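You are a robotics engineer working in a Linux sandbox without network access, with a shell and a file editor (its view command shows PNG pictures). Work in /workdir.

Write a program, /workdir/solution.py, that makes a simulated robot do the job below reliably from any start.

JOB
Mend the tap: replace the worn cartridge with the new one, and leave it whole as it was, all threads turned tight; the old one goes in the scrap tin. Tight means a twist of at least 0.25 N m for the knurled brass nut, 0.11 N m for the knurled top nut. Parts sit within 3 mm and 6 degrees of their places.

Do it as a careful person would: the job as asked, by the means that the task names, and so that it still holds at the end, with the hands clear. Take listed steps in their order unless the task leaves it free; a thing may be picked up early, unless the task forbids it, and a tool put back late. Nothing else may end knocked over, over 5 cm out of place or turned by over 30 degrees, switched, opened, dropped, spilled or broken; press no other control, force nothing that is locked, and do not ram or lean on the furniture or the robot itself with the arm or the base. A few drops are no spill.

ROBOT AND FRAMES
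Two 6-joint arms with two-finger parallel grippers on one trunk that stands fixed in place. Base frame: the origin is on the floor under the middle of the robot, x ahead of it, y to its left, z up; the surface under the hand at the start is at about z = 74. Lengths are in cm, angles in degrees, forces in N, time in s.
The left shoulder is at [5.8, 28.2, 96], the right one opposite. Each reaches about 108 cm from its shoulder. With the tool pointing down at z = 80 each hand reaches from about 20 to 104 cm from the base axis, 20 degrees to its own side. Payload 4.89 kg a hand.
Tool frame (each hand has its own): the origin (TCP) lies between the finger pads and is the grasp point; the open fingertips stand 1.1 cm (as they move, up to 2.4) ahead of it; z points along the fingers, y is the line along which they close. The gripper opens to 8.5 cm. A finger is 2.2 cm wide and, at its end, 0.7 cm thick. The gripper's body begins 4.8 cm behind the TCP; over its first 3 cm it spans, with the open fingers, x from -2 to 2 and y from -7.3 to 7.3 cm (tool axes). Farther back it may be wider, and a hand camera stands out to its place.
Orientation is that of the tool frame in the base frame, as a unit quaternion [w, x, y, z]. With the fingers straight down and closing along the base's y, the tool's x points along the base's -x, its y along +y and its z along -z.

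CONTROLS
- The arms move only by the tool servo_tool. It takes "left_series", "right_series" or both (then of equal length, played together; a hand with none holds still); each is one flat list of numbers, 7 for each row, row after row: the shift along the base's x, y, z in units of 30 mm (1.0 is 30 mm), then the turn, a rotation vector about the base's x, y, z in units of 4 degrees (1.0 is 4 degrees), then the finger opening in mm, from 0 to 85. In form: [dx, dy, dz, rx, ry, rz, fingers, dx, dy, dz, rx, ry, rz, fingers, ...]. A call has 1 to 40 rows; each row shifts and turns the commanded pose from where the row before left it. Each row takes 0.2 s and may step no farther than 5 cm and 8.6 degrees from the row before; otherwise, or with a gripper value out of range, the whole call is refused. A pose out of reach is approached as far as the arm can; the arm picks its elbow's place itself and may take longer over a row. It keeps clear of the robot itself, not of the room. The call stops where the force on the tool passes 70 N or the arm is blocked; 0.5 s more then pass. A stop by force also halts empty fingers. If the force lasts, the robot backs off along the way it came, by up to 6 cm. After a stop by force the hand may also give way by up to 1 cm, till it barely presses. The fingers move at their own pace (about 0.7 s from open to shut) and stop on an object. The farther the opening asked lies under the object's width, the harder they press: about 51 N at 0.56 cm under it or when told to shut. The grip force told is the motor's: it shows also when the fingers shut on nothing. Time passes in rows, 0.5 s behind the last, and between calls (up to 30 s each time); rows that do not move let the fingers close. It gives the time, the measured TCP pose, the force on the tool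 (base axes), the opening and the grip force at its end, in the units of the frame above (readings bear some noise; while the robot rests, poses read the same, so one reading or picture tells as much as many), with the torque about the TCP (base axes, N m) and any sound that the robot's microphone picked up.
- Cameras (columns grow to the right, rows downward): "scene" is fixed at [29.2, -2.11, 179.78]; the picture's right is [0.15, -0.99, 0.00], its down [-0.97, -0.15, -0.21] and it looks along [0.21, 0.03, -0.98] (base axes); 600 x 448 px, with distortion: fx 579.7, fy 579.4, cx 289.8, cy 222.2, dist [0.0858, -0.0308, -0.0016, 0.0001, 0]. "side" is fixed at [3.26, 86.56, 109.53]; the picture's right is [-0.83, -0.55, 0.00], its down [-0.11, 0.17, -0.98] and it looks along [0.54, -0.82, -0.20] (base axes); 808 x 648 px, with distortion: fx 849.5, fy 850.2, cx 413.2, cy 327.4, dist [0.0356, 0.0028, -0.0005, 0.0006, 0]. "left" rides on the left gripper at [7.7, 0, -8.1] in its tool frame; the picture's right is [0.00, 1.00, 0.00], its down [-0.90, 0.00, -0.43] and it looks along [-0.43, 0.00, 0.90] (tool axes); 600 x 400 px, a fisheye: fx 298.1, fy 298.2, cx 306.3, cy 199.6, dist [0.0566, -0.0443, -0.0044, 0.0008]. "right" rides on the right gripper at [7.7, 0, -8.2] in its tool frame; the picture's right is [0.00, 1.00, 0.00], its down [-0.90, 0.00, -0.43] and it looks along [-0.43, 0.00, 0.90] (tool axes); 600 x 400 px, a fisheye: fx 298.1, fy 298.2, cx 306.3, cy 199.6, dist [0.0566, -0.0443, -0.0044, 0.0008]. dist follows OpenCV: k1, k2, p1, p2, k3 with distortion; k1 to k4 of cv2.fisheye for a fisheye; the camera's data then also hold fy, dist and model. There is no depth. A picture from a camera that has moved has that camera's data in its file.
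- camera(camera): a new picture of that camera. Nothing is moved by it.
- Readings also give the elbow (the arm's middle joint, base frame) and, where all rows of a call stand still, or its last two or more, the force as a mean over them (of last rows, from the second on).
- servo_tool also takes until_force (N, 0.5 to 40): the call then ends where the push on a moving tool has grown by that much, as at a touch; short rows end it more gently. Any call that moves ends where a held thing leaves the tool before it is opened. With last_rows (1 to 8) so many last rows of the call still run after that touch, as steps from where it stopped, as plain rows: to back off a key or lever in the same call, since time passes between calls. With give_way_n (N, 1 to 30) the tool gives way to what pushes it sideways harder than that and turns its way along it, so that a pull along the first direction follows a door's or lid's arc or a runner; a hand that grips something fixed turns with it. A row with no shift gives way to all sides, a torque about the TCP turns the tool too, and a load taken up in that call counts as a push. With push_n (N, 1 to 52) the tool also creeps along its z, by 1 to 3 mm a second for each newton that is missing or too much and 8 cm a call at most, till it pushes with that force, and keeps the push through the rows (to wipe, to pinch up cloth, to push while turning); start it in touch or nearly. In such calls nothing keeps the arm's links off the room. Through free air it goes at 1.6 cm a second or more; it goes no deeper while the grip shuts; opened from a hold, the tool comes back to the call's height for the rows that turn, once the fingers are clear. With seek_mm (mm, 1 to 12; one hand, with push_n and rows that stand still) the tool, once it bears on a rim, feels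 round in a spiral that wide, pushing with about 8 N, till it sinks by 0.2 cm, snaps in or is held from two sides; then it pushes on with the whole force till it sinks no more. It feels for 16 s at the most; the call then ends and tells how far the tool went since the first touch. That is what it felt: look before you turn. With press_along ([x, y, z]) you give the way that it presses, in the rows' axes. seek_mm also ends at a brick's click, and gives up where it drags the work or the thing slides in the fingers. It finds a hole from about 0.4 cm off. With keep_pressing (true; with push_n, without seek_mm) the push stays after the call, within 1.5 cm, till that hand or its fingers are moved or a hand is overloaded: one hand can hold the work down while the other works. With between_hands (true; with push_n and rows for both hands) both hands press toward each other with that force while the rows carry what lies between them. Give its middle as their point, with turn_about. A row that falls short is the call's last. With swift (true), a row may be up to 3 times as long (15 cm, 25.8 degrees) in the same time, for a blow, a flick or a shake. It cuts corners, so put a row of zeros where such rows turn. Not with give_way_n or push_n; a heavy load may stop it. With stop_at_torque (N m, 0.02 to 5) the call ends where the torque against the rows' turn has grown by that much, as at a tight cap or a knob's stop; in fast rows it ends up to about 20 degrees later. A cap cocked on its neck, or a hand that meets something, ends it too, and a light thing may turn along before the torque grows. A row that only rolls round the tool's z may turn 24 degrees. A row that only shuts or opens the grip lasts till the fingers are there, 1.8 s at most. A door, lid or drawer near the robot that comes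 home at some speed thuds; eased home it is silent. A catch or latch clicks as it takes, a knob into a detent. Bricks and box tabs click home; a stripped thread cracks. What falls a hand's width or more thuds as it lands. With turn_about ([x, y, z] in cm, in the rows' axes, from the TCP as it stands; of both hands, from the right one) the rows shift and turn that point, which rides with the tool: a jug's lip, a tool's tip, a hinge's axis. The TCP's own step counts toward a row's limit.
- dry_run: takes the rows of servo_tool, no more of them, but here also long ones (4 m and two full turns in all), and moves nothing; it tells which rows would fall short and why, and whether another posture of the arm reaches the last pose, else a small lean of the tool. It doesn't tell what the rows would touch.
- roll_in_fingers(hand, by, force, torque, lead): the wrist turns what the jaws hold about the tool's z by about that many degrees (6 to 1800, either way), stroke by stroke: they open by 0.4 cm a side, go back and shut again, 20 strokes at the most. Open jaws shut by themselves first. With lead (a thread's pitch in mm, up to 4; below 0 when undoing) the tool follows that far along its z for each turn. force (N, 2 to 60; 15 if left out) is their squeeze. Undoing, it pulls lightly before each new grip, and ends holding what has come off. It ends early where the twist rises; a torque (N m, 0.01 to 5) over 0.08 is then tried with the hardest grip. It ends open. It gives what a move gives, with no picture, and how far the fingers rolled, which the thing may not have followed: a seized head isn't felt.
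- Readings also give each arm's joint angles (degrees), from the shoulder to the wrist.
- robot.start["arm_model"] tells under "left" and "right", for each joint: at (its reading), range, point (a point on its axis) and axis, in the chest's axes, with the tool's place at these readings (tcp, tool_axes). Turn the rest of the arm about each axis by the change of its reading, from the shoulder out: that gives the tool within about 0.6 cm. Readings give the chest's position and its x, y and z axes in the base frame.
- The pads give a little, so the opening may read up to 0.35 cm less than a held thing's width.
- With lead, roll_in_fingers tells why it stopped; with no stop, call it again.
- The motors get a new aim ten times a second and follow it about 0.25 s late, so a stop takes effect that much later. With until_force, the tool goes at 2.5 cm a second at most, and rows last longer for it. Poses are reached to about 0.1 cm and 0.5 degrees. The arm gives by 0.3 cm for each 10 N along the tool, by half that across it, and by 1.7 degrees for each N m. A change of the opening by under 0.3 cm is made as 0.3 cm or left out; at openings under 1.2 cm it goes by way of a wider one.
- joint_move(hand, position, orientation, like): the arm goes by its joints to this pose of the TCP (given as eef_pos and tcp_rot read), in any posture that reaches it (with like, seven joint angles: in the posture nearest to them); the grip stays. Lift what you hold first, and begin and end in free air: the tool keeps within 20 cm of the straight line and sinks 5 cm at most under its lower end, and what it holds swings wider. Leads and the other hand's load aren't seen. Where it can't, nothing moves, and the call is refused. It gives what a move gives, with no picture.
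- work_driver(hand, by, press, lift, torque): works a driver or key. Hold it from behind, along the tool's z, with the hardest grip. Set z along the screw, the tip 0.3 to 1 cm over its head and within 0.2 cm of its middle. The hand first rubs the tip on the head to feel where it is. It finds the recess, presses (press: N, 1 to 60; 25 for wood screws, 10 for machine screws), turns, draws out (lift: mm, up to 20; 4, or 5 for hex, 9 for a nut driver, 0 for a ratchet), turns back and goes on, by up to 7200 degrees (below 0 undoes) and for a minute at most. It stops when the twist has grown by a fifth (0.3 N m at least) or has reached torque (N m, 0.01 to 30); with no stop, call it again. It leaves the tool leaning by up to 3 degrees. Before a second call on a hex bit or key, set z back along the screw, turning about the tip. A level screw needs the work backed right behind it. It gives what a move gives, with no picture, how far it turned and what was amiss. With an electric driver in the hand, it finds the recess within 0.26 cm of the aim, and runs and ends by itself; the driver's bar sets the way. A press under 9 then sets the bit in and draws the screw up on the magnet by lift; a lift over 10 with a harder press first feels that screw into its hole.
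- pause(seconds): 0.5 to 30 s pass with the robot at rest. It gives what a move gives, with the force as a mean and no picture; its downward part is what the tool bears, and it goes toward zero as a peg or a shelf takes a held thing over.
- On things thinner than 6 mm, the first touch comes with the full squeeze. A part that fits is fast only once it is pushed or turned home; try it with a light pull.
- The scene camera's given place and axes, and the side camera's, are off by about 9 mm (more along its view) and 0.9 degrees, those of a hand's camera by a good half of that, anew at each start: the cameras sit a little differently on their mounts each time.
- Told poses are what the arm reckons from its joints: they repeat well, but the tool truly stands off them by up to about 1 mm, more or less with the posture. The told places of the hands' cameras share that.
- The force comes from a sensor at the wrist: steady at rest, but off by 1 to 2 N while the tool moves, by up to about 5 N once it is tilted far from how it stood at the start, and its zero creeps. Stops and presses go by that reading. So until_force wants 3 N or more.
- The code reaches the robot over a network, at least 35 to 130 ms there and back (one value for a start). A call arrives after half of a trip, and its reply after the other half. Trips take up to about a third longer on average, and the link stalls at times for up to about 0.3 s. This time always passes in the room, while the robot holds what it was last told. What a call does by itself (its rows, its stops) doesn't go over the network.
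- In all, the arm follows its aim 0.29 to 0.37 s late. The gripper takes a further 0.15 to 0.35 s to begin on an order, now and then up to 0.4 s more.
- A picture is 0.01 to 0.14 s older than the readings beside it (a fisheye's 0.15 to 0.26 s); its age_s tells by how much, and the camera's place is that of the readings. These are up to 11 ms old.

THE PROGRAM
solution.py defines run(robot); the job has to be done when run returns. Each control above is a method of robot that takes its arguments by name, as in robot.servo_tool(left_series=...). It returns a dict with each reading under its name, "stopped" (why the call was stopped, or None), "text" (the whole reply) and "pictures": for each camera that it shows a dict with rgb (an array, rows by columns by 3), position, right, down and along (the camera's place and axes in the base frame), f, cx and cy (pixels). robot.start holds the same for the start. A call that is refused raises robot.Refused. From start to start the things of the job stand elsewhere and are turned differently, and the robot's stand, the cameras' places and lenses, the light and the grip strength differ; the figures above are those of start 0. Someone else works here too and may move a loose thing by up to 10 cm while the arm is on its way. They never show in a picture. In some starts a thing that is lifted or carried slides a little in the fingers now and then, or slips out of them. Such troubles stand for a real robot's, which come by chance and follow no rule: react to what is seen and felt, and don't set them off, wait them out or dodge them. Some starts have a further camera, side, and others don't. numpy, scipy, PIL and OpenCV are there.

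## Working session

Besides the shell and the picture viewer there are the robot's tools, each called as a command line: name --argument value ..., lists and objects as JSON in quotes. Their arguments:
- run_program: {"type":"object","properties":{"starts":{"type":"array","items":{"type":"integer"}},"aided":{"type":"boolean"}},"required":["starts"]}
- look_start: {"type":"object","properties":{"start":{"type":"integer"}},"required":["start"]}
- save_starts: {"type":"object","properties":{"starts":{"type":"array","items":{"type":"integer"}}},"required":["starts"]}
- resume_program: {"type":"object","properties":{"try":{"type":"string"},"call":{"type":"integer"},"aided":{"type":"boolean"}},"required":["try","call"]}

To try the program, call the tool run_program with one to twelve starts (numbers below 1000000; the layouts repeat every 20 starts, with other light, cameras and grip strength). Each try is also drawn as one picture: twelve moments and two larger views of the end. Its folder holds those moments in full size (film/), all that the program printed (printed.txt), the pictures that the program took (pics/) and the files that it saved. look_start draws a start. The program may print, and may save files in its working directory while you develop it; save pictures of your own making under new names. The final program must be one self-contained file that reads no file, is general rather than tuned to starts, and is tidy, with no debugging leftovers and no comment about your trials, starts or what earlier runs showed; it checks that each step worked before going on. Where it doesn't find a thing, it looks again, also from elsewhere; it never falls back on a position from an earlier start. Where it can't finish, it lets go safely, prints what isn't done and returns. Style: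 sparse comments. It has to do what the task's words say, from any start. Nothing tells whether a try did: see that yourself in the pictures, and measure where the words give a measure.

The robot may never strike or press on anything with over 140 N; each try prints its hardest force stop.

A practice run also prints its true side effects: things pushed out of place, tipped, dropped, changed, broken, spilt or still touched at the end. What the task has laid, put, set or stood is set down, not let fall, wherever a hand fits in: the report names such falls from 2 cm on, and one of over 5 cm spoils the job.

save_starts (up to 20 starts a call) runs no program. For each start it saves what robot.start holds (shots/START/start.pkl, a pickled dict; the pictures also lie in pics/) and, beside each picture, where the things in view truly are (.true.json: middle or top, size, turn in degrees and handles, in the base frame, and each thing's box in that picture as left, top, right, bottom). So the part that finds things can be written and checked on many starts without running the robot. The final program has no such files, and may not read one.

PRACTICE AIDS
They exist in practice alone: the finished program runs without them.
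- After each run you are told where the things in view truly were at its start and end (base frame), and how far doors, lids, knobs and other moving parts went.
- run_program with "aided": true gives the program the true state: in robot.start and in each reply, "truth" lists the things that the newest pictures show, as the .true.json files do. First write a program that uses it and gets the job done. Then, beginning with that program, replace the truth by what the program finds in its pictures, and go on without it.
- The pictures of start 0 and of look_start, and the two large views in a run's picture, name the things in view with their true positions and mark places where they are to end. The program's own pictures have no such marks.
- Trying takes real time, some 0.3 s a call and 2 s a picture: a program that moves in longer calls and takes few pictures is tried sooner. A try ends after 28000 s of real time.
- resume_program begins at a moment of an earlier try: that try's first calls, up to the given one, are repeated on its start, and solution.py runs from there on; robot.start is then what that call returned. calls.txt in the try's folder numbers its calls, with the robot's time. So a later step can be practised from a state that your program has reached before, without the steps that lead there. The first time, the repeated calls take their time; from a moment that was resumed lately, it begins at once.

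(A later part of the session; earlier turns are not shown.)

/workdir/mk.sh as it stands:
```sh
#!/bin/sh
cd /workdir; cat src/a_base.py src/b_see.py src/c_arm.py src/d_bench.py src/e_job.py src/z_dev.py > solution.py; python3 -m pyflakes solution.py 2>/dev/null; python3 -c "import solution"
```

```bash
cd /workdir; cat src/e_job.py
```

```text
HOVER = 6.5
TAP_HOVER = 18.2
YAWS = np.arange(-180.0, 181.0, 15.0)
VIEWS = ((-14, 16, 38), (-14, -2, 38), (-8, -16, 36))


class Job:
    def __init__(self, robot):
        self.robot = robot
        self.arms = [Arm(robot, side) for side in ("right", "left")]
        self.arm, self.bench = self.arms[0], None
        self.held, self.load = None, ()
        self.done = []

    # ---- getting about ----

    def margin(self, pose, opening=None, load=None, ignore=()):
        opening = (self.arm.gap if self.held else self.arm.opening) if opening is None else opening
        return self.bench.clearance(self.arm.spheres(pose, opening, self.load if load is None else load), ignore)

    def column(self, pose, rise, opening, load=(), ignore=()):
        """Least clearance on the way straight down to a pose."""
        least = 3.0
        for height in np.linspace(0, rise, int(rise / 2) + 2):
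            least = min(least, self.margin(raised(pose, height), opening, load, ignore))
            if least < 0:
                break
        return least

    def passable(self, path, margin):
        poses = []
        for a, b in zip(path, path[1:]):
            poses += list(np.linspace(a, b, int(max(norm(b[:3] - a[:3]) / 1.2, norm(b[3:] - a[3:]) / 8)) + 2)[1:])
        return all(self.margin(pose) >= margin for pose in poses[len(poses) // 2::4] + poses)

    def route(self, goal):
        start = self.arm.pose
        aside = np.array([*heading(bearing(goal - start) + 90), 0, 0, 0])
        paths = [[start, goal]]
        for rise in (0, 2, 4, 7, 10, 14, 19, 25):
            up, over = (np.array([*p[:2], max(start[2], goal[2]) + rise, *p[3:]]) for p in (start, goal))
            for bow in (0, 6, -6, 12, -12, 20, -20):
                middle = (up + over) / 2 + bow * aside
                paths += [[start, *a, middle, *b, goal] for a in ([], [up]) for b in ([], [over])]
        paths.sort(key=lambda path: norm(np.diff(path, axis=0)[:, :3] * [1, 1, 1.5]).sum())
        ends = min(self.margin(start), self.margin(goal))
        for margin in (1.6, 0.6):
            for path in paths:
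                if self.passable(path, min(margin, ends - 0.15)):
                    return path[1:]
        raise Failed("no free way for the hand")

    def go(self, goal, trim=False):
        if self.margin(goal) < 0.1:
            raise Failed("the hand has no room where it should go")
        if self.arm.move(*self.route(goal), step=2.0 if self.held else 3.0, rest=2):
            raise Failed("the hand met something on its way")
        if trim:
            self.arm.trim()
        self.check_grip()

    def within_reach(self, pose):
        """The pose, drawn toward the shoulder and tilted outward until the arm reaches it."""
        pose = np.array(pose, float)
        for _ in range(40):
            if self.arm.joints(pose) is not None:
                break
            pose += [*(-0.7 * heading(bearing(pose[:2] - self.arm.base[:2]))), 0, 0, 1.5]
        return pose

    # ---- looking ----

    def find_tap(self):
        table = 74.0
        for arm in self.arms:
            arm.move(arm.at(z=table + 42))
        for x, y, tilt in ((46, 16, 20), (50, 24, 35), (42, 14, 0), (55, 14, 25)):
            for arm in self.arms:
                arm.move([x, -y * arm.inward, table + 42, 0, tilt], rest=2)
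            shots = [arm.look() for arm in self.arms] + [Shot(self.robot.camera(camera="scene")["pictures"]["scene"])]
            found = [find_badge(shot, (72, 0), 40, table + TAP_HEIGHT) for shot in shots]
            pairs = [(norm(a - b), (a + b) / 2) for i, (a, sa) in enumerate(found) for b, sb in found[:i] if min(sa, sb) > 0.025]
            for apart, middle in pairs:
                if apart < 4.5:
                    return np.array([*middle, table])
        raise Failed("the tap is not to be seen")

    def overview(self, tap):
        shots = []
        for offset in VIEWS:
            pose = self.within_reach([*(tap + offset), 0, 5])
            if self.bench:
                self.go(pose)
            else:
                self.arm.move(pose, rest=2)
            shots.append(self.arm.look())
        return shots

    def map_bench(self, shots, tap):
        bench = self.bench = Bench(tap)
        bench.put_part(HANDLE, [*tap[:2], 180], HANDLE.seat)
        bench.bare = ndimage.binary_opening(ndimage.binary_closing(bare_map(shots, bench.points, tap[2]) > -0.5, np.ones((2, 2))))
        for finder, put, least in ((find_leaflet, bench.put_leaflet, 0.25), (find_wall, bench.put_wall, 0.15)):
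            centre, angle, score = finder(shots, tap)
            if score > least:
                put(centre, angle)
        centre, angle, score = find_tin(shots, tap, 32)
        if score > 0.55:
            bench.put_tin(centre, angle)
        centre, score = find_cartridge(shots, tap, 40)
        if score > 0.08:
            bench.put_part(NEW, [*fit_cartridge(shots, centre, tap[2])[0], 0])

    def survey(self):
        tap = self.find_tap()
        spans = [norm(tap[:2] - arm.base[:2]) for arm in self.arms]
        if spans[0] > 87.3 and spans[1] < spans[0]:
            self.arms.reverse()
        self.arm, idle = self.arms
        idle.move([32, -48 * idle.inward, tap[2] + 42, 0, 0])
        shots = self.overview(tap)
        badges = [measure_badge(shot, tap, 4, tap[2] + TAP_HEIGHT) for shot in shots]
        tap[:2] = np.mean([b for b in badges if b is not None] or [tap[:2]], 0)
        self.map_bench(shots, tap)

        self.arm.opening = 6.0
        close = []
        for dx, dy, dz, yaw in ((0, -9, 27, 0), (0, 0, 22.5, 60), (0, 0, 22.5, 120), (0, 0, 18.5, 120), (-3, -4, 20.5, 90),
                                (-2, -3, 19, 15), (0, 0, 18.5, 15), (0, 0, 21, 45)):
            pose = self.within_reach([*(tap + [dx, dy, dz]), yaw, 0])
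            if self.margin(pose) > 0.8:
                self.go(pose)
                close.append(self.arm.look())
        for attempt in range(2):
            solved = calibrate(shots + close, tap, tap[2] + TAP_HEIGHT)
            if solved is None:
                raise Failed("the top nut cannot be measured")
            self.arm.mount, tap[:2] = solved
            self.map_bench(shots + close[:1], tap)
            if attempt == 0:
                tap[2] = self.touch_top() - TAP_HEIGHT

    def touch_top(self):
        """Height of the top nut, felt with the shut fingers."""
        arm, tap = self.arm, self.bench.tap
        arm.opening = 0.0
        self.go(self.over_tap(self.tap_yaw(0.0, arm.pose[3])), trim=True)
        if not arm.move(arm.at(z=tap[2] + TAP_HEIGHT + 1.2), step=0.2, until_force=4):
            raise Failed("the top nut is not where it was seen")
        top = arm.pose[2] - fingertips(0)
        arm.move(arm.at(z=tap[2] + TAP_HOVER))
        return top

    # ---- at the tap ----

    def over_tap(self, yaw):
        return np.array([*self.bench.tap[:2], self.bench.table + TAP_HOVER, yaw, 0])

    def tap_room(self, opening, yaw):
        return self.column(raised(self.over_tap(yaw), -8), 8, opening, ignore=("tap", HANDLE.name))

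    def tap_yaw(self, opening, wish, choices=YAWS):
        rooms = [self.tap_room(opening, yaw) for yaw in choices]
        best = np.argmax(np.minimum(rooms, 1.5) - np.abs(np.array(choices) - wish) / 90)
        if rooms[best] < 0.2:
            raise Failed("the hand has no room at the tap")
        return choices[best]

    def stroke_range(self, opening):
        """Lowest and highest yaw of a turning stroke that stays clear of everything."""
        rooms = np.minimum([self.tap_room(opening, yaw) for yaw in YAWS], 1.2)
        options = [(rooms[i:i + n + 1].min(), YAWS[i], YAWS[i + n]) for n in (8, 6, 4) for i in range(len(YAWS) - n)]
        room, low, high = max(options, key=lambda o: o[0] + (o[2] - o[1]) / 100 - abs(o[1] + o[2] - 120) / 2000)
        if room < 0.2:
            raise Failed("the hand has no room to turn at the tap")
        return low, high

    # ---- gripping ----

    def check_grip(self):
        if self.held and abs(self.arm.gap - self.held.width + 0.03) > 0.3:
            raise Slipped("the fingers are not at its width")

    def grip(self, part, place=None, bottom=None):
        self.arm.fingers(part.width - (0.45 if part in (RING, TOP_NUT) else 0.6))
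        self.held = part
        if place is not None:
            self.load = carried(part, place, bottom, self.arm.pose)
        self.check_grip()

    def release(self, by=1.6):
        width = self.held.width if self.held else self.arm.gap
        self.held, self.load = None, ()
        self.arm.fingers(width + by)

    def descend(self, z):
        """Lower the open hand round a part; nothing may be in its way."""
        if self.arm.move(self.arm.at(z=z), step=0.5, until_force=7) and self.arm.pose[2] > z + 0.25:
            raise Slipped("the fingers met something on the way down")

    def lower(self, z, force=4.0, above=1.5, below=0.5, step=0.3):
        """Lower the held part till it bears; returns how far above z that was."""
        arm = self.arm
        if arm.pose[2] > z + above + 0.1:
            if arm.move(arm.at(z=z + above), step=0.5, until_force=max(force, 6)):
                return arm.pose[2] - z
        arm.move(arm.at(z=z - below), step=step, until_force=force)
        return arm.read("eef_pos")[2] - z

    def comes_free(self):
        arm = self.arm
        start, before = arm.pose.copy(), arm.read("eef_pos")[2]
        arm.move(arm.at(z=before + 0.4), rest=1)
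        if arm.read("eef_pos")[2] > before + 0.25:
            return True
        arm.move(start)
        return False

    def unscrew(self, part, low, high):
        arm, base = self.arm, self.arm.pose[2]
        turned = 0.0
        while turned < 2200:
            if arm.move(arm.at(yaw=high)):
                raise Failed(f"the {part.name} does not turn")
            turned += high - low
            self.check_grip()
            if turned >= 700 and self.comes_free():
                return
            self.release(1.0)
            arm.move(arm.at(yaw=low), arm.at(z=base + part.pitch * min(turned / 360, 3), yaw=low))
            arm.trim()
            self.grip(part)
        raise Failed(f"the {part.name} does not come off")

    def tighten(self, part, low, high):
        """Screw on the nut that the hand holds on its thread; returns the turn that it took."""
        arm, base = self.arm, self.arm.pose[2]
        zero, turned = float(arm.read("wrist_torque")[2]), 0.0
        arm.move(arm.at(z=base - 0.12))
        while turned < 1700:
            before = arm.pose[3]
            slow = turned + before - low > 860
            left = part.twist - (float(arm.read("wrist_torque")[2]) - zero)
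            arm.move(arm.at(yaw=low), turn_step=3.5 if slow else 16, rest=1, stop_at_torque=max(left, 0.05))
            turned += before - arm.pose[3]
            twist = float(arm.read("wrist_torque")[2]) - zero
            note("twist", part.name, turned, twist, arm.pose, arm.force, arm.reply["stopped"])
            if twist > 0.85 * part.twist:
                return turned
            if arm.pose[3] < low + 10:
                self.release(1.0)
                zero = float(arm.read("wrist_torque")[2])
                arm.move(arm.at(yaw=high), arm.at(z=base - part.pitch * min(turned / 360, 3), yaw=high))
                arm.trim()
                self.grip(part)
        raise Failed(f"the {part.name} does not tighten")

    # ---- on the table ----

    def grasps(self, part, place, yaws=YAWS, tilts=(0,), bottom=0.0):
        """Poses in which the hand can take a part where it stands, the best first."""
        if part is HANDLE:
            yaws = [wrap(place[2] + 180) + turn for turn in (0, -15, 15, -30, 30, -45, 45)]
        found = []
        for tilt in tilts:
            for yaw in yaws:
                pose = grip_pose(part, place, self.bench.table + bottom, yaw, tilt)
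                room = self.column(pose, HOVER, part.width + 1.8, ignore=(part.name,))
                if room > 0.3:
                    found.append((abs(yaw - 30) / 120 + abs(tilt) / 20 - min(room, 1.5), pose))
        return [pose for _, pose in sorted(found, key=lambda f: f[0])]

    def parking(self, part, yaws, turn=0.0):
        """A pose in which the held part can be set down on bare wood, and the place that it gets."""
        arm, bench = self.arm, self.bench
        room = bench.room()
        for spot in bench.spots(max(part.width / 2, 1.9)):
            if arm.joints(raised(grip_pose(part, spot, bench.table, 30), HOVER + 2)) is None:
                continue
            for yaw in yaws:
                place = np.array([*spot, yaw + turn])
                if part is HANDLE and min(bench.value(room, spot + run * heading(place[2])) for run in (4, 8)) < 2.6:
                    continue
                pose = grip_pose(part, spot, bench.table, yaw, arm.pose[4])
                if self.column(pose, HOVER, part.width + 1.8, self.load) > 1.3:
                    if arm.pose[4] == 0 or self.grasps(part, place):
                        return pose, place
        raise Failed(f"no free place for the {part.name}")

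    def set_down(self, part, pose, place, bottom=0.0):
        self.go(raised(pose, min(HOVER, 3.5 + bottom)))
        miss = self.lower(pose[2], below=0.8)
        note("set down", part.name, place, miss)
        self.release(1.8)
        self.arm.move(raised(pose, HOVER), rest=2)
        self.bench.put_part(part, place, bottom)

    def see(self, part, near, half=4.0):
        """Place of a part by a picture from where the hand is, or None."""
        shot, table = self.arm.look(), self.bench.table
        near = np.array([*near[:2], table])
        if part is NEW:
            rough, score = find_cartridge([shot], near, half)
            centre, overlap = fit_cartridge([shot], rough, table) if score > 0.15 else (None, 0)
            note("see", part.name, rough, score, centre, overlap)
            return np.array([*centre, 0]) if overlap > 0.5 else None
        rough, score = spot_part(part, [shot], near, half)
        place = fit_part(part, shot, rough, table) if score > 0.45 else None
        note("see", part.name, rough, score, place)
        return place

    def search(self, part):
        """Look the whole bench over for a part that is not where it was."""
        bench = self.bench
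        bench.remove(part.name)
        shots = self.overview(bench.tap)
        if part is NEW:
            centre, score = find_cartridge(shots, bench.tap, 40)
            place, least = np.array([*centre, 0]), 0.08
        else:
            taken = [(bench.tap, 5)] + [(p, 2.5) for name, p in bench.places.items()]
            (place, score), least = spot_part(part, shots, bench.tap, 36, taken), 0.3
        note("search", part.name, place, score)
        if score < least:
            raise Failed(f"the {part.name} is not to be seen")
        bench.put_part(part, place)

    def take(self, part, plan):
        """Pick a part up from the table in the first pose that plan(place) gives; returns its place."""
        arm, bench = self.arm, self.bench
        for _ in range(6):
            if part.name not in bench.places:
                self.search(part)
            poses = plan(bench.places[part.name])
            if not poses:
                raise Failed(f"the hand cannot get at the {part.name}")
            arm.opening = part.width + 1.8
            self.go(raised(poses[0], HOVER))
            known = bench.places[part.name]
            place = self.see(part, known, 11)
            if place is None:
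                bench.remove(part.name)
                continue
            bench.put_part(part, place)
            turn = wrap(place[2] - known[2]) if part is HANDLE else 0
            if norm(place[:2] - known[:2]) > 0.8 or abs(turn) > 5:
                continue
            pose = grip_pose(part, place, bench.table, poses[0][3] + turn, poses[0][4])
            arm.move(raised(pose, HOVER - 2), rest=1)
            arm.trim()
            self.descend(pose[2])
            self.grip(part, place, bench.table)
            bench.remove(part.name)
            self.snap("gripped", part)
            arm.move(raised(pose, HOVER), step=1.0)
            self.check_grip()
            return place
        raise Failed(f"the {part.name} cannot be located")

    # ---- the steps ----

    def pull_off(self, part):
        arm, bench = self.arm, self.bench
        arm.opening = part.width + 1.8
        if part.pitch:
            yaw, high = self.stroke_range(arm.opening)
        else:
            yaw = self.tap_yaw(arm.opening, 15, [0, 15, 30, 45, -15, -30, -45] if part is HANDLE else YAWS)
        self.go(self.over_tap(yaw), trim=True)
        self.snap("before", part)
        place, bottom = np.array([*bench.tap[:2], 180]), bench.table + part.seat
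        self.descend(bottom + part.hold)
        self.grip(part, place, bottom)
        if part.pitch:
            self.unscrew(part, yaw, high)
        if part is HANDLE:
            bench.remove(part.name)
        self.snap("gripped", part)
        arm.move(arm.at(z=arm.pose[2] + 1.8), step=0.3)
        note("pulled", part.name, arm.force, arm.gap)
        arm.move(arm.at(z=bench.table + TAP_HOVER + (1.0 if part is WORN else 0)), step=1.0, rest=2)
        self.check_grip()
        self.snap("lifted", part)

    def take_off(self, part):
        self.pull_off(part)
        yaw = self.arm.pose[3]
        yaws = sorted(YAWS[::2], key=lambda y: abs(y - yaw) + abs(y - 30))
        pose, place = self.parking(part, yaws, 180 - yaw)
        self.set_down(part, pose, place)
        seen = self.see(part, place)
        if seen is not None:
            self.bench.put_part(part, seen)

    def locate_tin(self):
        bench = self.bench
        for wide in (False, True):
            if wide or "tin" not in bench.places:
                centre, angle, score = find_tin(self.overview(bench.tap), bench.tap, 36)
            else:
                centre, angle, score = find_tin([self.arm.look()], np.array([*bench.places["tin"][:2], bench.table]), 11)
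            note("tin", centre, angle, score)
            if score > 0.55:
                bench.put_tin(centre, angle)
                return
        raise Failed("the scrap tin is not to be seen")

    def tin_pose(self):
        bench = self.bench
        tin = bench.places["tin"]
        offsets = sorted(grid((0, 0), 2.7, 0.9).reshape(-1, 2), key=norm)
        for least in (1.5, 0.5):
            for offset in offsets:
                spot = tin[:2] + local(offset, -tin[2])
                for yaw in sorted(YAWS[::2], key=lambda y: abs(y - 15)):
                    pose = grip_pose(WORN, spot, bench.table + 0.4, yaw, self.arm.pose[4])
                    if self.column(pose, HOVER, WORN.width + 1.8, self.load) > least:
                        return pose, np.array([*spot, 0])
        raise Failed("the hand cannot get at the scrap tin")

    def scrap(self):
        self.pull_off(WORN)
        self.locate_tin()
        for _ in range(4):
            pose, place = self.tin_pose()
            self.go(raised(pose, HOVER))
            before = self.bench.places["tin"]
            self.locate_tin()
            if norm(self.bench.places["tin"][:2] - before[:2]) < 0.8:
                self.set_down(WORN, pose, place, 0.4)
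                self.snap("binned", WORN)
                return
        raise Failed("the scrap tin does not stay put")

    def read_lug(self):
        """Look straight down on the new cartridge; returns the direction of its lug, or None."""
        arm, bench = self.arm, self.bench
        arm.opening = 4.2
        tries = 0
        for height in (12.5, 15, 18.5):
            for yaw in sorted(YAWS, key=lambda y: abs(y - 30)):
                place = bench.places[NEW.name]
                pose = np.array([*(place[:2] + 7.4 * heading(yaw)), bench.table + height, yaw, 0])
                if self.margin(pose) > 1.3:
                    self.go(pose)
                    shot = arm.look()
                    rough, score = find_cartridge([shot], np.array([*place[:2], bench.table + 2.3]), 11)
                    found = find_lug(shot, rough, bench.table + SHOULDER) if score > 0.1 else None
                    note("lug", rough, score, found)
                    if found:
                        bench.put_part(NEW, [*found[0], 0])
                        if norm(found[0] - shot.place[:2]) < 1.5:
                            return found[1]
                    tries += 1
                    if tries == 3:
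                        return None
        return None

    def fit_new(self):
        arm, bench = self.arm, self.bench
        for _ in range(4):
            if NEW.name not in bench.places:
                self.search(NEW)
            lug = self.read_lug() if self.grasps(NEW, bench.places[NEW.name]) else None
            if lug is not None:
                turns = [wrap(yaw + lug - 180) for yaw in YAWS if self.tap_room(4.2, yaw) > 1.0]
                place = bench.places[NEW.name]
                if self.grasps(NEW, place, turns):
                    self.take(NEW, lambda place: self.grasps(NEW, place, turns))
                    self.insert(wrap(arm.pose[3] + 180 - lug))
                    return
            self.take(NEW, lambda place: self.grasps(NEW, place, tilts=(0, 15, -15, 25, -25, 35, -35, 45, -45)))
            wish = arm.pose[3] if lug is None else arm.pose[3] + wrap(210 - lug)
            pose, place = self.parking(NEW, sorted(YAWS, key=lambda y: abs(y - wish)))
            self.set_down(NEW, pose, place)
        raise Failed("the new cartridge cannot be taken the right way round")

    def insert(self, yaw):
        arm, bench = self.arm, self.bench
        self.go(raised(self.over_tap(yaw), 1.0), trim=True)
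        self.snap("over", NEW)
        home = bench.table + NEW.seat + NEW.hold
        miss = self.lower(home, 30, above=4.0, below=1.0)
        note("inserted", miss, arm.force)
        self.snap("in", NEW)
        if miss > 0.3:
            raise Failed("the new cartridge does not go home")
        self.release(1.8)
        arm.move(self.over_tap(yaw), rest=2)
        self.snap("after", NEW)

    def put_on(self, part):
        arm, bench = self.arm, self.bench
        place = self.take(part, lambda place: self.grasps(part, place))
        if part.pitch:
            low, yaw = self.stroke_range(part.width + 1.8)
        elif part is HANDLE:
            yaw = wrap(arm.pose[3] + 180 - place[2])
        else:
            yaw = self.tap_yaw(part.width + 1.8, arm.pose[3])
        self.go(self.over_tap(yaw), trim=True)
        self.snap("over", part)
        home = bench.table + part.seat + part.hold
        miss = self.lower(home + 3 * part.pitch, 4.0, above=0.8)
        note("touch", part.name, miss, arm.force)
        if miss > 0.35:
            self.snap("stuck", part)
            raise Failed(f"the {part.name} does not go on")
        if part is DOME:
            miss = self.lower(home, 32, below=1.2, step=0.2)
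            note("pressed", miss, arm.force, [l for l in arm.reply["text"].split("\n") if "heard" in l])
        if part.pitch:
            note("tight after", self.tighten(part, low, yaw))
        self.release(1.8)
        arm.move(arm.at(z=bench.table + TAP_HOVER), rest=2)
        if part is HANDLE:
            bench.put_part(part, [*bench.tap[:2], 180], part.seat)
        self.snap("after", part)

    def mend(self):
        self.survey()
        note("bench", self.arm.side, self.bench.places, self.bench.tap)
        for part in STACK:
            self.take_off(part)
        self.scrap()
        self.fit_new()
        for part in reversed(STACK):
            self.put_on(part)
        note("top", self.touch_top() - self.bench.table)
        self.go(self.within_reach([*(self.bench.tap + VIEWS[1]), 0, 5]))
        self.snap("end", TOP_NUT)


def run(robot):
    job = Job(robot)
    try:
        job.mend()
        print("done")
    except (Failed, Slipped) as trouble:
        print("not done:", repr(trouble))
        aftermath(job)
```

```bash
cd /workdir; ./mk.sh
```

```text
(no output)
```

run_program --starts '[0,21,4,11]' --aided true

```text
start 0: the program ran to its end; ended at 373 s after 237 calls; force stops 0; side effects: tap cartridge is still touched; picture: runs/013_start0/film.png
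truly, at the start (base frame, cm): new cartridge middle [46.3, 0.2, 78.6], turned 37.0 degrees; chrome handle middle [54.8, 3.0, 86.0], turned -90.0 degrees; chrome dome middle [58.0, 3.0, 83.3], turned -90.0 degrees; knurled top nut middle [58.0, 3.0, 87.7], turned -90.0 degrees; scrap tin top [52.0, -14.5, 74.4], turned -90.0 degrees; wall lamp plug middle [74.8, 36.2, 112.2], turned -90.0 degrees; leaflet middle [63.9, 31.2, 88.3], turned -100.0 degrees; wall lamp cord middle [74.5, 29.5, 134.3]; teal mailer left inner wall middle [55.6, -28.2, 74.1], turned to 0.0 degrees (shut 90.0, open 0.0); teal mailer left wall top middle [55.6, -31.4, 74.1], turned to 0.0 degrees (shut 90.0, open 0.0); teal mailer left outer wall middle [55.6, -34.7, 74.1], turned to -0.0 degrees (shut 90.0, open 0.0); teal mailer left front ear middle [47.1, -35.5, 74.1], turned to -0.0 degrees (shut 90.0, open 0.0); scrap tin middle [52.0, -14.5, 75.4], turned -90.0 degrees; teal mailer left back ear middle [64.1, -35.5, 74.1], turned to 0.0 degrees (shut 90.0, open 0.0); teal mailer middle [55.6, -47.0, 74.1], turned -90.0 degrees; teal mailer front wall middle [47.0, -47.0, 74.1], turned to 0.0 degrees (shut 90.0, open 0.0)
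truly, at the end (base frame, cm): new cartridge middle [49.8, -13.1, 107.8], turned -30.0 degrees; red pressure ring middle [47.0, 19.0, 74.5], turned -90.0 degrees; chrome handle middle [65.3, -8.8, 74.9], turned -30.0 degrees; knurled brass nut middle [51.0, -5.0, 75.0], turned -134.0 degrees; chrome dome middle [47.0, 10.0, 75.5], turned -60.0 degrees; knurled top nut middle [69.1, 2.0, 74.8], turned -78.0 degrees; worn cartridge middle [52.1, -14.5, 79.0], turned -101.0 degrees; scrap tin top [52.0, -14.5, 74.4], turned -90.0 degrees; scrap tin middle [52.0, -14.5, 75.4], turned -90.0 degrees; teal mailer left inner wall middle [55.6, -28.2, 74.1], turned to 0.0 degrees (shut 90.0, open 0.0); teal mailer left wall top middle [55.6, -31.4, 74.1], turned to 0.0 degrees (shut 90.0, open 0.0); teal mailer left outer wall middle [55.6, -34.7, 74.1], turned to -0.0 degrees (shut 90.0, open 0.0); teal mailer left front ear middle [47.1, -35.5, 74.1], turned to -0.0 degrees (shut 90.0, open 0.0); wall lamp plug middle [74.8, 36.2, 112.2], turned -90.0 degrees; teal mailer left back ear middle [64.1, -35.5, 74.1], turned to 0.0 degrees (shut 90.0, open 0.0)
truly, parts that move: teal mailer left inner wall turns from 90 (shut) to 0 (open) degrees: 0 at the start, 0 to 0 on the way, 0 at the end; teal mailer left wall top turns from 90 (shut) to 0 (open) degrees: 0 at the start, 0 to 0 on the way, 0 at the end; teal mailer left outer wall turns from 90 (shut) to 0 (open) degrees: -0 at the start, -0 to -0 on the way, -0 at the end; teal mailer left front ear turns from 90 (shut) to 0 (open) degrees: -0 at the start, -0 to -0 on the way, -0 at the end; teal mailer left back ear turns from 90 (shut) to 0 (open) degrees: 0 at the start, 0 to 0 on the way, 0 at the end; teal mailer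 front wall turns from 90 (shut) to 0 (open) degrees: 0 at the start, 0 to 0 on the way, 0 at the end; teal mailer left lid wing turns from 90 (shut) to 0 (open) degrees: 0 at the start, 0 to 0 on the way, 0 at the end; teal mailer back wall turns from 90 (shut) to 0 (open) degrees: -0 at the start, -0 to -0 on the way, -0 at the end
not done: Failed('the new cartridge does not go home')

start 21: the program ran to its end; ended at 775 s after 436 calls; force stops 0; side effects: none; picture: runs/013_start21/film.png
truly, at the start (base frame, cm): new cartridge middle [93.8, -7.2, 78.6], turned 68.0 degrees; chrome handle middle [79.7, -7.0, 86.0], turned -90.0 degrees; chrome dome middle [83.0, -7.0, 83.3], turned -90.0 degrees; knurled top nut middle [83.0, -7.0, 87.7], turned -90.0 degrees; scrap tin top [77.0, -24.5, 74.4], turned -90.0 degrees; leaflet middle [88.9, 22.7, 88.3], turned -94.0 degrees; wall lamp plug middle [99.8, 26.2, 112.2], turned -90.0 degrees; teal mailer left front ear middle [72.1, -45.5, 74.1], turned to -0.0 degrees (shut 90.0, open 0.0); scrap tin middle [77.0, -24.5, 75.4], turned -90.0 degrees; teal mailer left inner wall middle [80.6, -38.2, 74.1], turned to 0.0 degrees (shut 90.0, open 0.0); teal mailer left wall top middle [80.6, -41.4, 74.1], turned to 0.0 degrees (shut 90.0, open 0.0); teal mailer left outer wall middle [80.6, -44.7, 74.1], turned to -0.0 degrees (shut 90.0, open 0.0)
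truly, at the end (base frame, cm): new cartridge middle [82.9, -7.0, 83.1], turned -92.0 degrees; chrome handle middle [79.8, -6.9, 86.0], turned -92.0 degrees; chrome dome middle [83.0, -7.0, 83.5], turned -46.0 degrees; knurled top nut middle [83.0, -7.0, 87.7], turned -99.0 degrees; worn cartridge middle [76.8, -24.5, 79.0], turned -105.0 degrees; scrap tin top [77.0, -24.5, 74.4], turned -90.0 degrees; scrap tin middle [77.0, -24.5, 75.4], turned -90.0 degrees
truly, parts that move: teal mailer left front ear turns from 90 (shut) to 0 (open) degrees: -0 at the start, -0 to -0 on the way, -0 at the end; teal mailer left inner wall turns from 90 (shut) to 0 (open) degrees: 0 at the start, 0 to 0 on the way, 0 at the end; teal mailer left wall top turns from 90 (shut) to 0 (open) degrees: 0 at the start, 0 to 0 on the way, 0 at the end; teal mailer left outer wall turns from 90 (shut) to 0 (open) degrees: -0 at the start, -0 to -0 on the way, -0 at the end; teal mailer left back ear turns from 90 (shut) to 0 (open) degrees: 0 at the start, 0 to 0 on the way, 0 at the end; teal mailer left lid wing turns from 90 (shut) to 0 (open) degrees: 0 at the start, 0 to 0 on the way, 0 at the end; teal mailer back wall turns from 90 (shut) to 0 (open) degrees: -0 at the start, -0 to -0 on the way, -0 at the end; teal mailer lid turns from 90 (shut) to 0 (open) degrees: -0 at the start, -0 to -0 on the way, -0 at the end
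done

start 4: the program ran to its end; ended at 421 s after 271 calls; force stops 0; side effects: tap ring is still touched; picture: runs/013_start4/film.png
truly, at the start (base frame, cm): new cartridge middle [48.4, 8.3, 78.6], turned -164.0 degrees; chrome handle middle [54.7, -7.0, 86.0], turned -90.0 degrees; chrome dome middle [58.0, -7.0, 83.3], turned -90.0 degrees; knurled top nut middle [58.0, -7.0, 87.7], turned -90.0 degrees; scrap tin top [46.9, -9.4, 74.4], turned 97.0 degrees; wall lamp plug middle [74.8, 26.2, 112.2], turned -90.0 degrees; leaflet middle [63.7, 23.7, 88.3], turned -102.0 degrees; wall lamp cord middle [74.5, 19.5, 134.3]; teal mailer left inner wall middle [55.6, -38.2, 74.1], turned to 0.0 degrees (shut 90.0, open 0.0); teal mailer left back ear middle [64.1, -45.5, 74.1], turned to 0.0 degrees (shut 90.0, open 0.0); teal mailer left wall top middle [55.6, -41.4, 74.1], turned to 0.0 degrees (shut 90.0, open 0.0); teal mailer left lid wing middle [72.7, -46.6, 74.1], turned to 0.0 degrees (shut 90.0, open 0.0); teal mailer left outer wall middle [55.6, -44.7, 74.1], turned to -0.0 degrees (shut 90.0, open 0.0); scrap tin middle [46.9, -9.4, 75.4], turned 97.0 degrees; teal mailer left front ear middle [47.1, -45.5, 74.1], turned to -0.0 degrees (shut 90.0, open 0.0); teal mailer back wall middle [64.2, -57.0, 74.1], turned to -0.0 degrees (shut 90.0, open 0.0)
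truly, at the end (base frame, cm): new cartridge middle [57.9, -7.1, 83.5], turned -89.0 degrees; red pressure ring middle [50.2, -23.0, 107.8], turned -46.0 degrees; chrome handle middle [63.9, -16.8, 74.9], turned -74.0 degrees; knurled brass nut middle [48.0, 1.0, 75.0], turned -120.0 degrees; chrome dome middle [52.0, -22.0, 75.5], turned -75.0 degrees; knurled top nut middle [69.1, -8.0, 74.8], turned -61.0 degrees; worn cartridge middle [45.0, -11.1, 79.0], turned 135.0 degrees; scrap tin top [46.9, -9.4, 74.4], turned 97.0 degrees; scrap tin middle [46.9, -9.4, 75.4], turned 97.0 degrees; teal mailer left inner wall middle [55.6, -38.2, 74.1], turned to 0.0 degrees (shut 90.0, open 0.0); teal mailer left wall top middle [55.6, -41.4, 74.1], turned to 0.0 degrees (shut 90.0, open 0.0); teal mailer left outer wall middle [55.6, -44.7, 74.1], turned to -0.0 degrees (shut 90.0, open 0.0); teal mailer left front ear middle [47.1, -45.5, 74.1], turned to -0.0 degrees (shut 90.0, open 0.0); teal mailer left back ear middle [64.1, -45.5, 74.1], turned to 0.0 degrees (shut 90.0, open 0.0)
truly, parts that move: teal mailer left inner wall turns from 90 (shut) to 0 (open) degrees: 0 at the start, 0 to 0 on the way, 0 at the end; teal mailer left back ear turns from 90 (shut) to 0 (open) degrees: 0 at the start, 0 to 0 on the way, 0 at the end; teal mailer left wall top turns from 90 (shut) to 0 (open) degrees: 0 at the start, 0 to 0 on the way, 0 at the end; teal mailer left lid wing turns from 90 (shut) to 0 (open) degrees: 0 at the start, 0 to 0 on the way, 0 at the end; teal mailer left outer wall turns from 90 (shut) to 0 (open) degrees: -0 at the start, -0 to -0 on the way, -0 at the end; teal mailer left front ear turns from 90 (shut) to 0 (open) degrees: -0 at the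 start, -0 to -0 on the way, -0 at the end; teal mailer back wall turns from 90 (shut) to 0 (open) degrees: -0 at the start, -0 to -0 on the way, -0 at the end; teal mailer lid turns from 90 (shut) to 0 (open) degrees: -0 at the start, -0 to -0 on the way, -0 at the end
not done: Failed('the pressure ring does not go on')

start 11: the program ran to its end; ended at 141 s after 96 calls; force stops 0; side effects: none; picture: runs/013_start11/film.png
truly, at the start (base frame, cm): new cartridge middle [74.5, 7.3, 78.6], turned 160.0 degrees; chrome handle middle [79.8, 3.0, 86.0], turned -90.0 degrees; chrome dome middle [83.0, 3.0, 83.3], turned -90.0 degrees; knurled top nut middle [83.0, 3.0, 87.7], turned -90.0 degrees; scrap tin top [77.0, -14.5, 74.4], turned -90.0 degrees; leaflet middle [87.3, 33.8, 88.3], turned -101.0 degrees; wall lamp plug middle [99.8, 36.2, 112.2], turned -90.0 degrees; teal mailer left front ear middle [72.1, -35.5, 74.1], turned to -0.0 degrees (shut 90.0, open 0.0)
truly, at the end (base frame, cm): new cartridge middle [74.5, 7.3, 78.6], turned 160.0 degrees; chrome handle middle [79.7, 3.0, 85.8], turned -90.0 degrees; chrome dome middle [83.0, 3.0, 83.3], turned -90.0 degrees; knurled top nut middle [69.3, -4.4, 75.2], turned 135.0 degrees; worn cartridge middle [82.9, 3.0, 83.1], turned -90.0 degrees; scrap tin top [77.0, -14.8, 74.4], turned -88.0 degrees; scrap tin middle [77.0, -14.8, 75.4], turned -88.0 degrees; teal mailer left inner wall middle [80.6, -28.2, 74.1], turned to 0.0 degrees (shut 90.0, open 0.0); teal mailer left wall top middle [80.6, -31.4, 74.1], turned to 0.0 degrees (shut 90.0, open 0.0); teal mailer left front ear middle [72.1, -35.5, 74.1], turned to -0.0 degrees (shut 90.0, open 0.0); teal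 mailer left outer wall middle [80.6, -34.7, 74.1], turned to -0.0 degrees (shut 90.0, open 0.0)
truly, parts that move: teal mailer left front ear turns from 90 (shut) to 0 (open) degrees: -0 at the start, -0 to -0 on the way, -0 at the end; teal mailer left inner wall turns from 90 (shut) to 0 (open) degrees: 0 at the start, 0 to 0 on the way, 0 at the end; teal mailer left wall top turns from 90 (shut) to 0 (open) degrees: 0 at the start, 0 to 0 on the way, 0 at the end; teal mailer left outer wall turns from 90 (shut) to 0 (open) degrees: -0 at the start, -0 to -0 on the way, -0 at the end; teal mailer left back ear turns from 90 (shut) to 0 (open) degrees: 0 at the start, 0 to 0 on the way, 0 at the end; teal mailer left lid wing turns from 90 (shut) to 0 (open) degrees: 0 at the start, 0 to 0 on the way, 0 at the end
not done: Slipped('it left the fingers')
```

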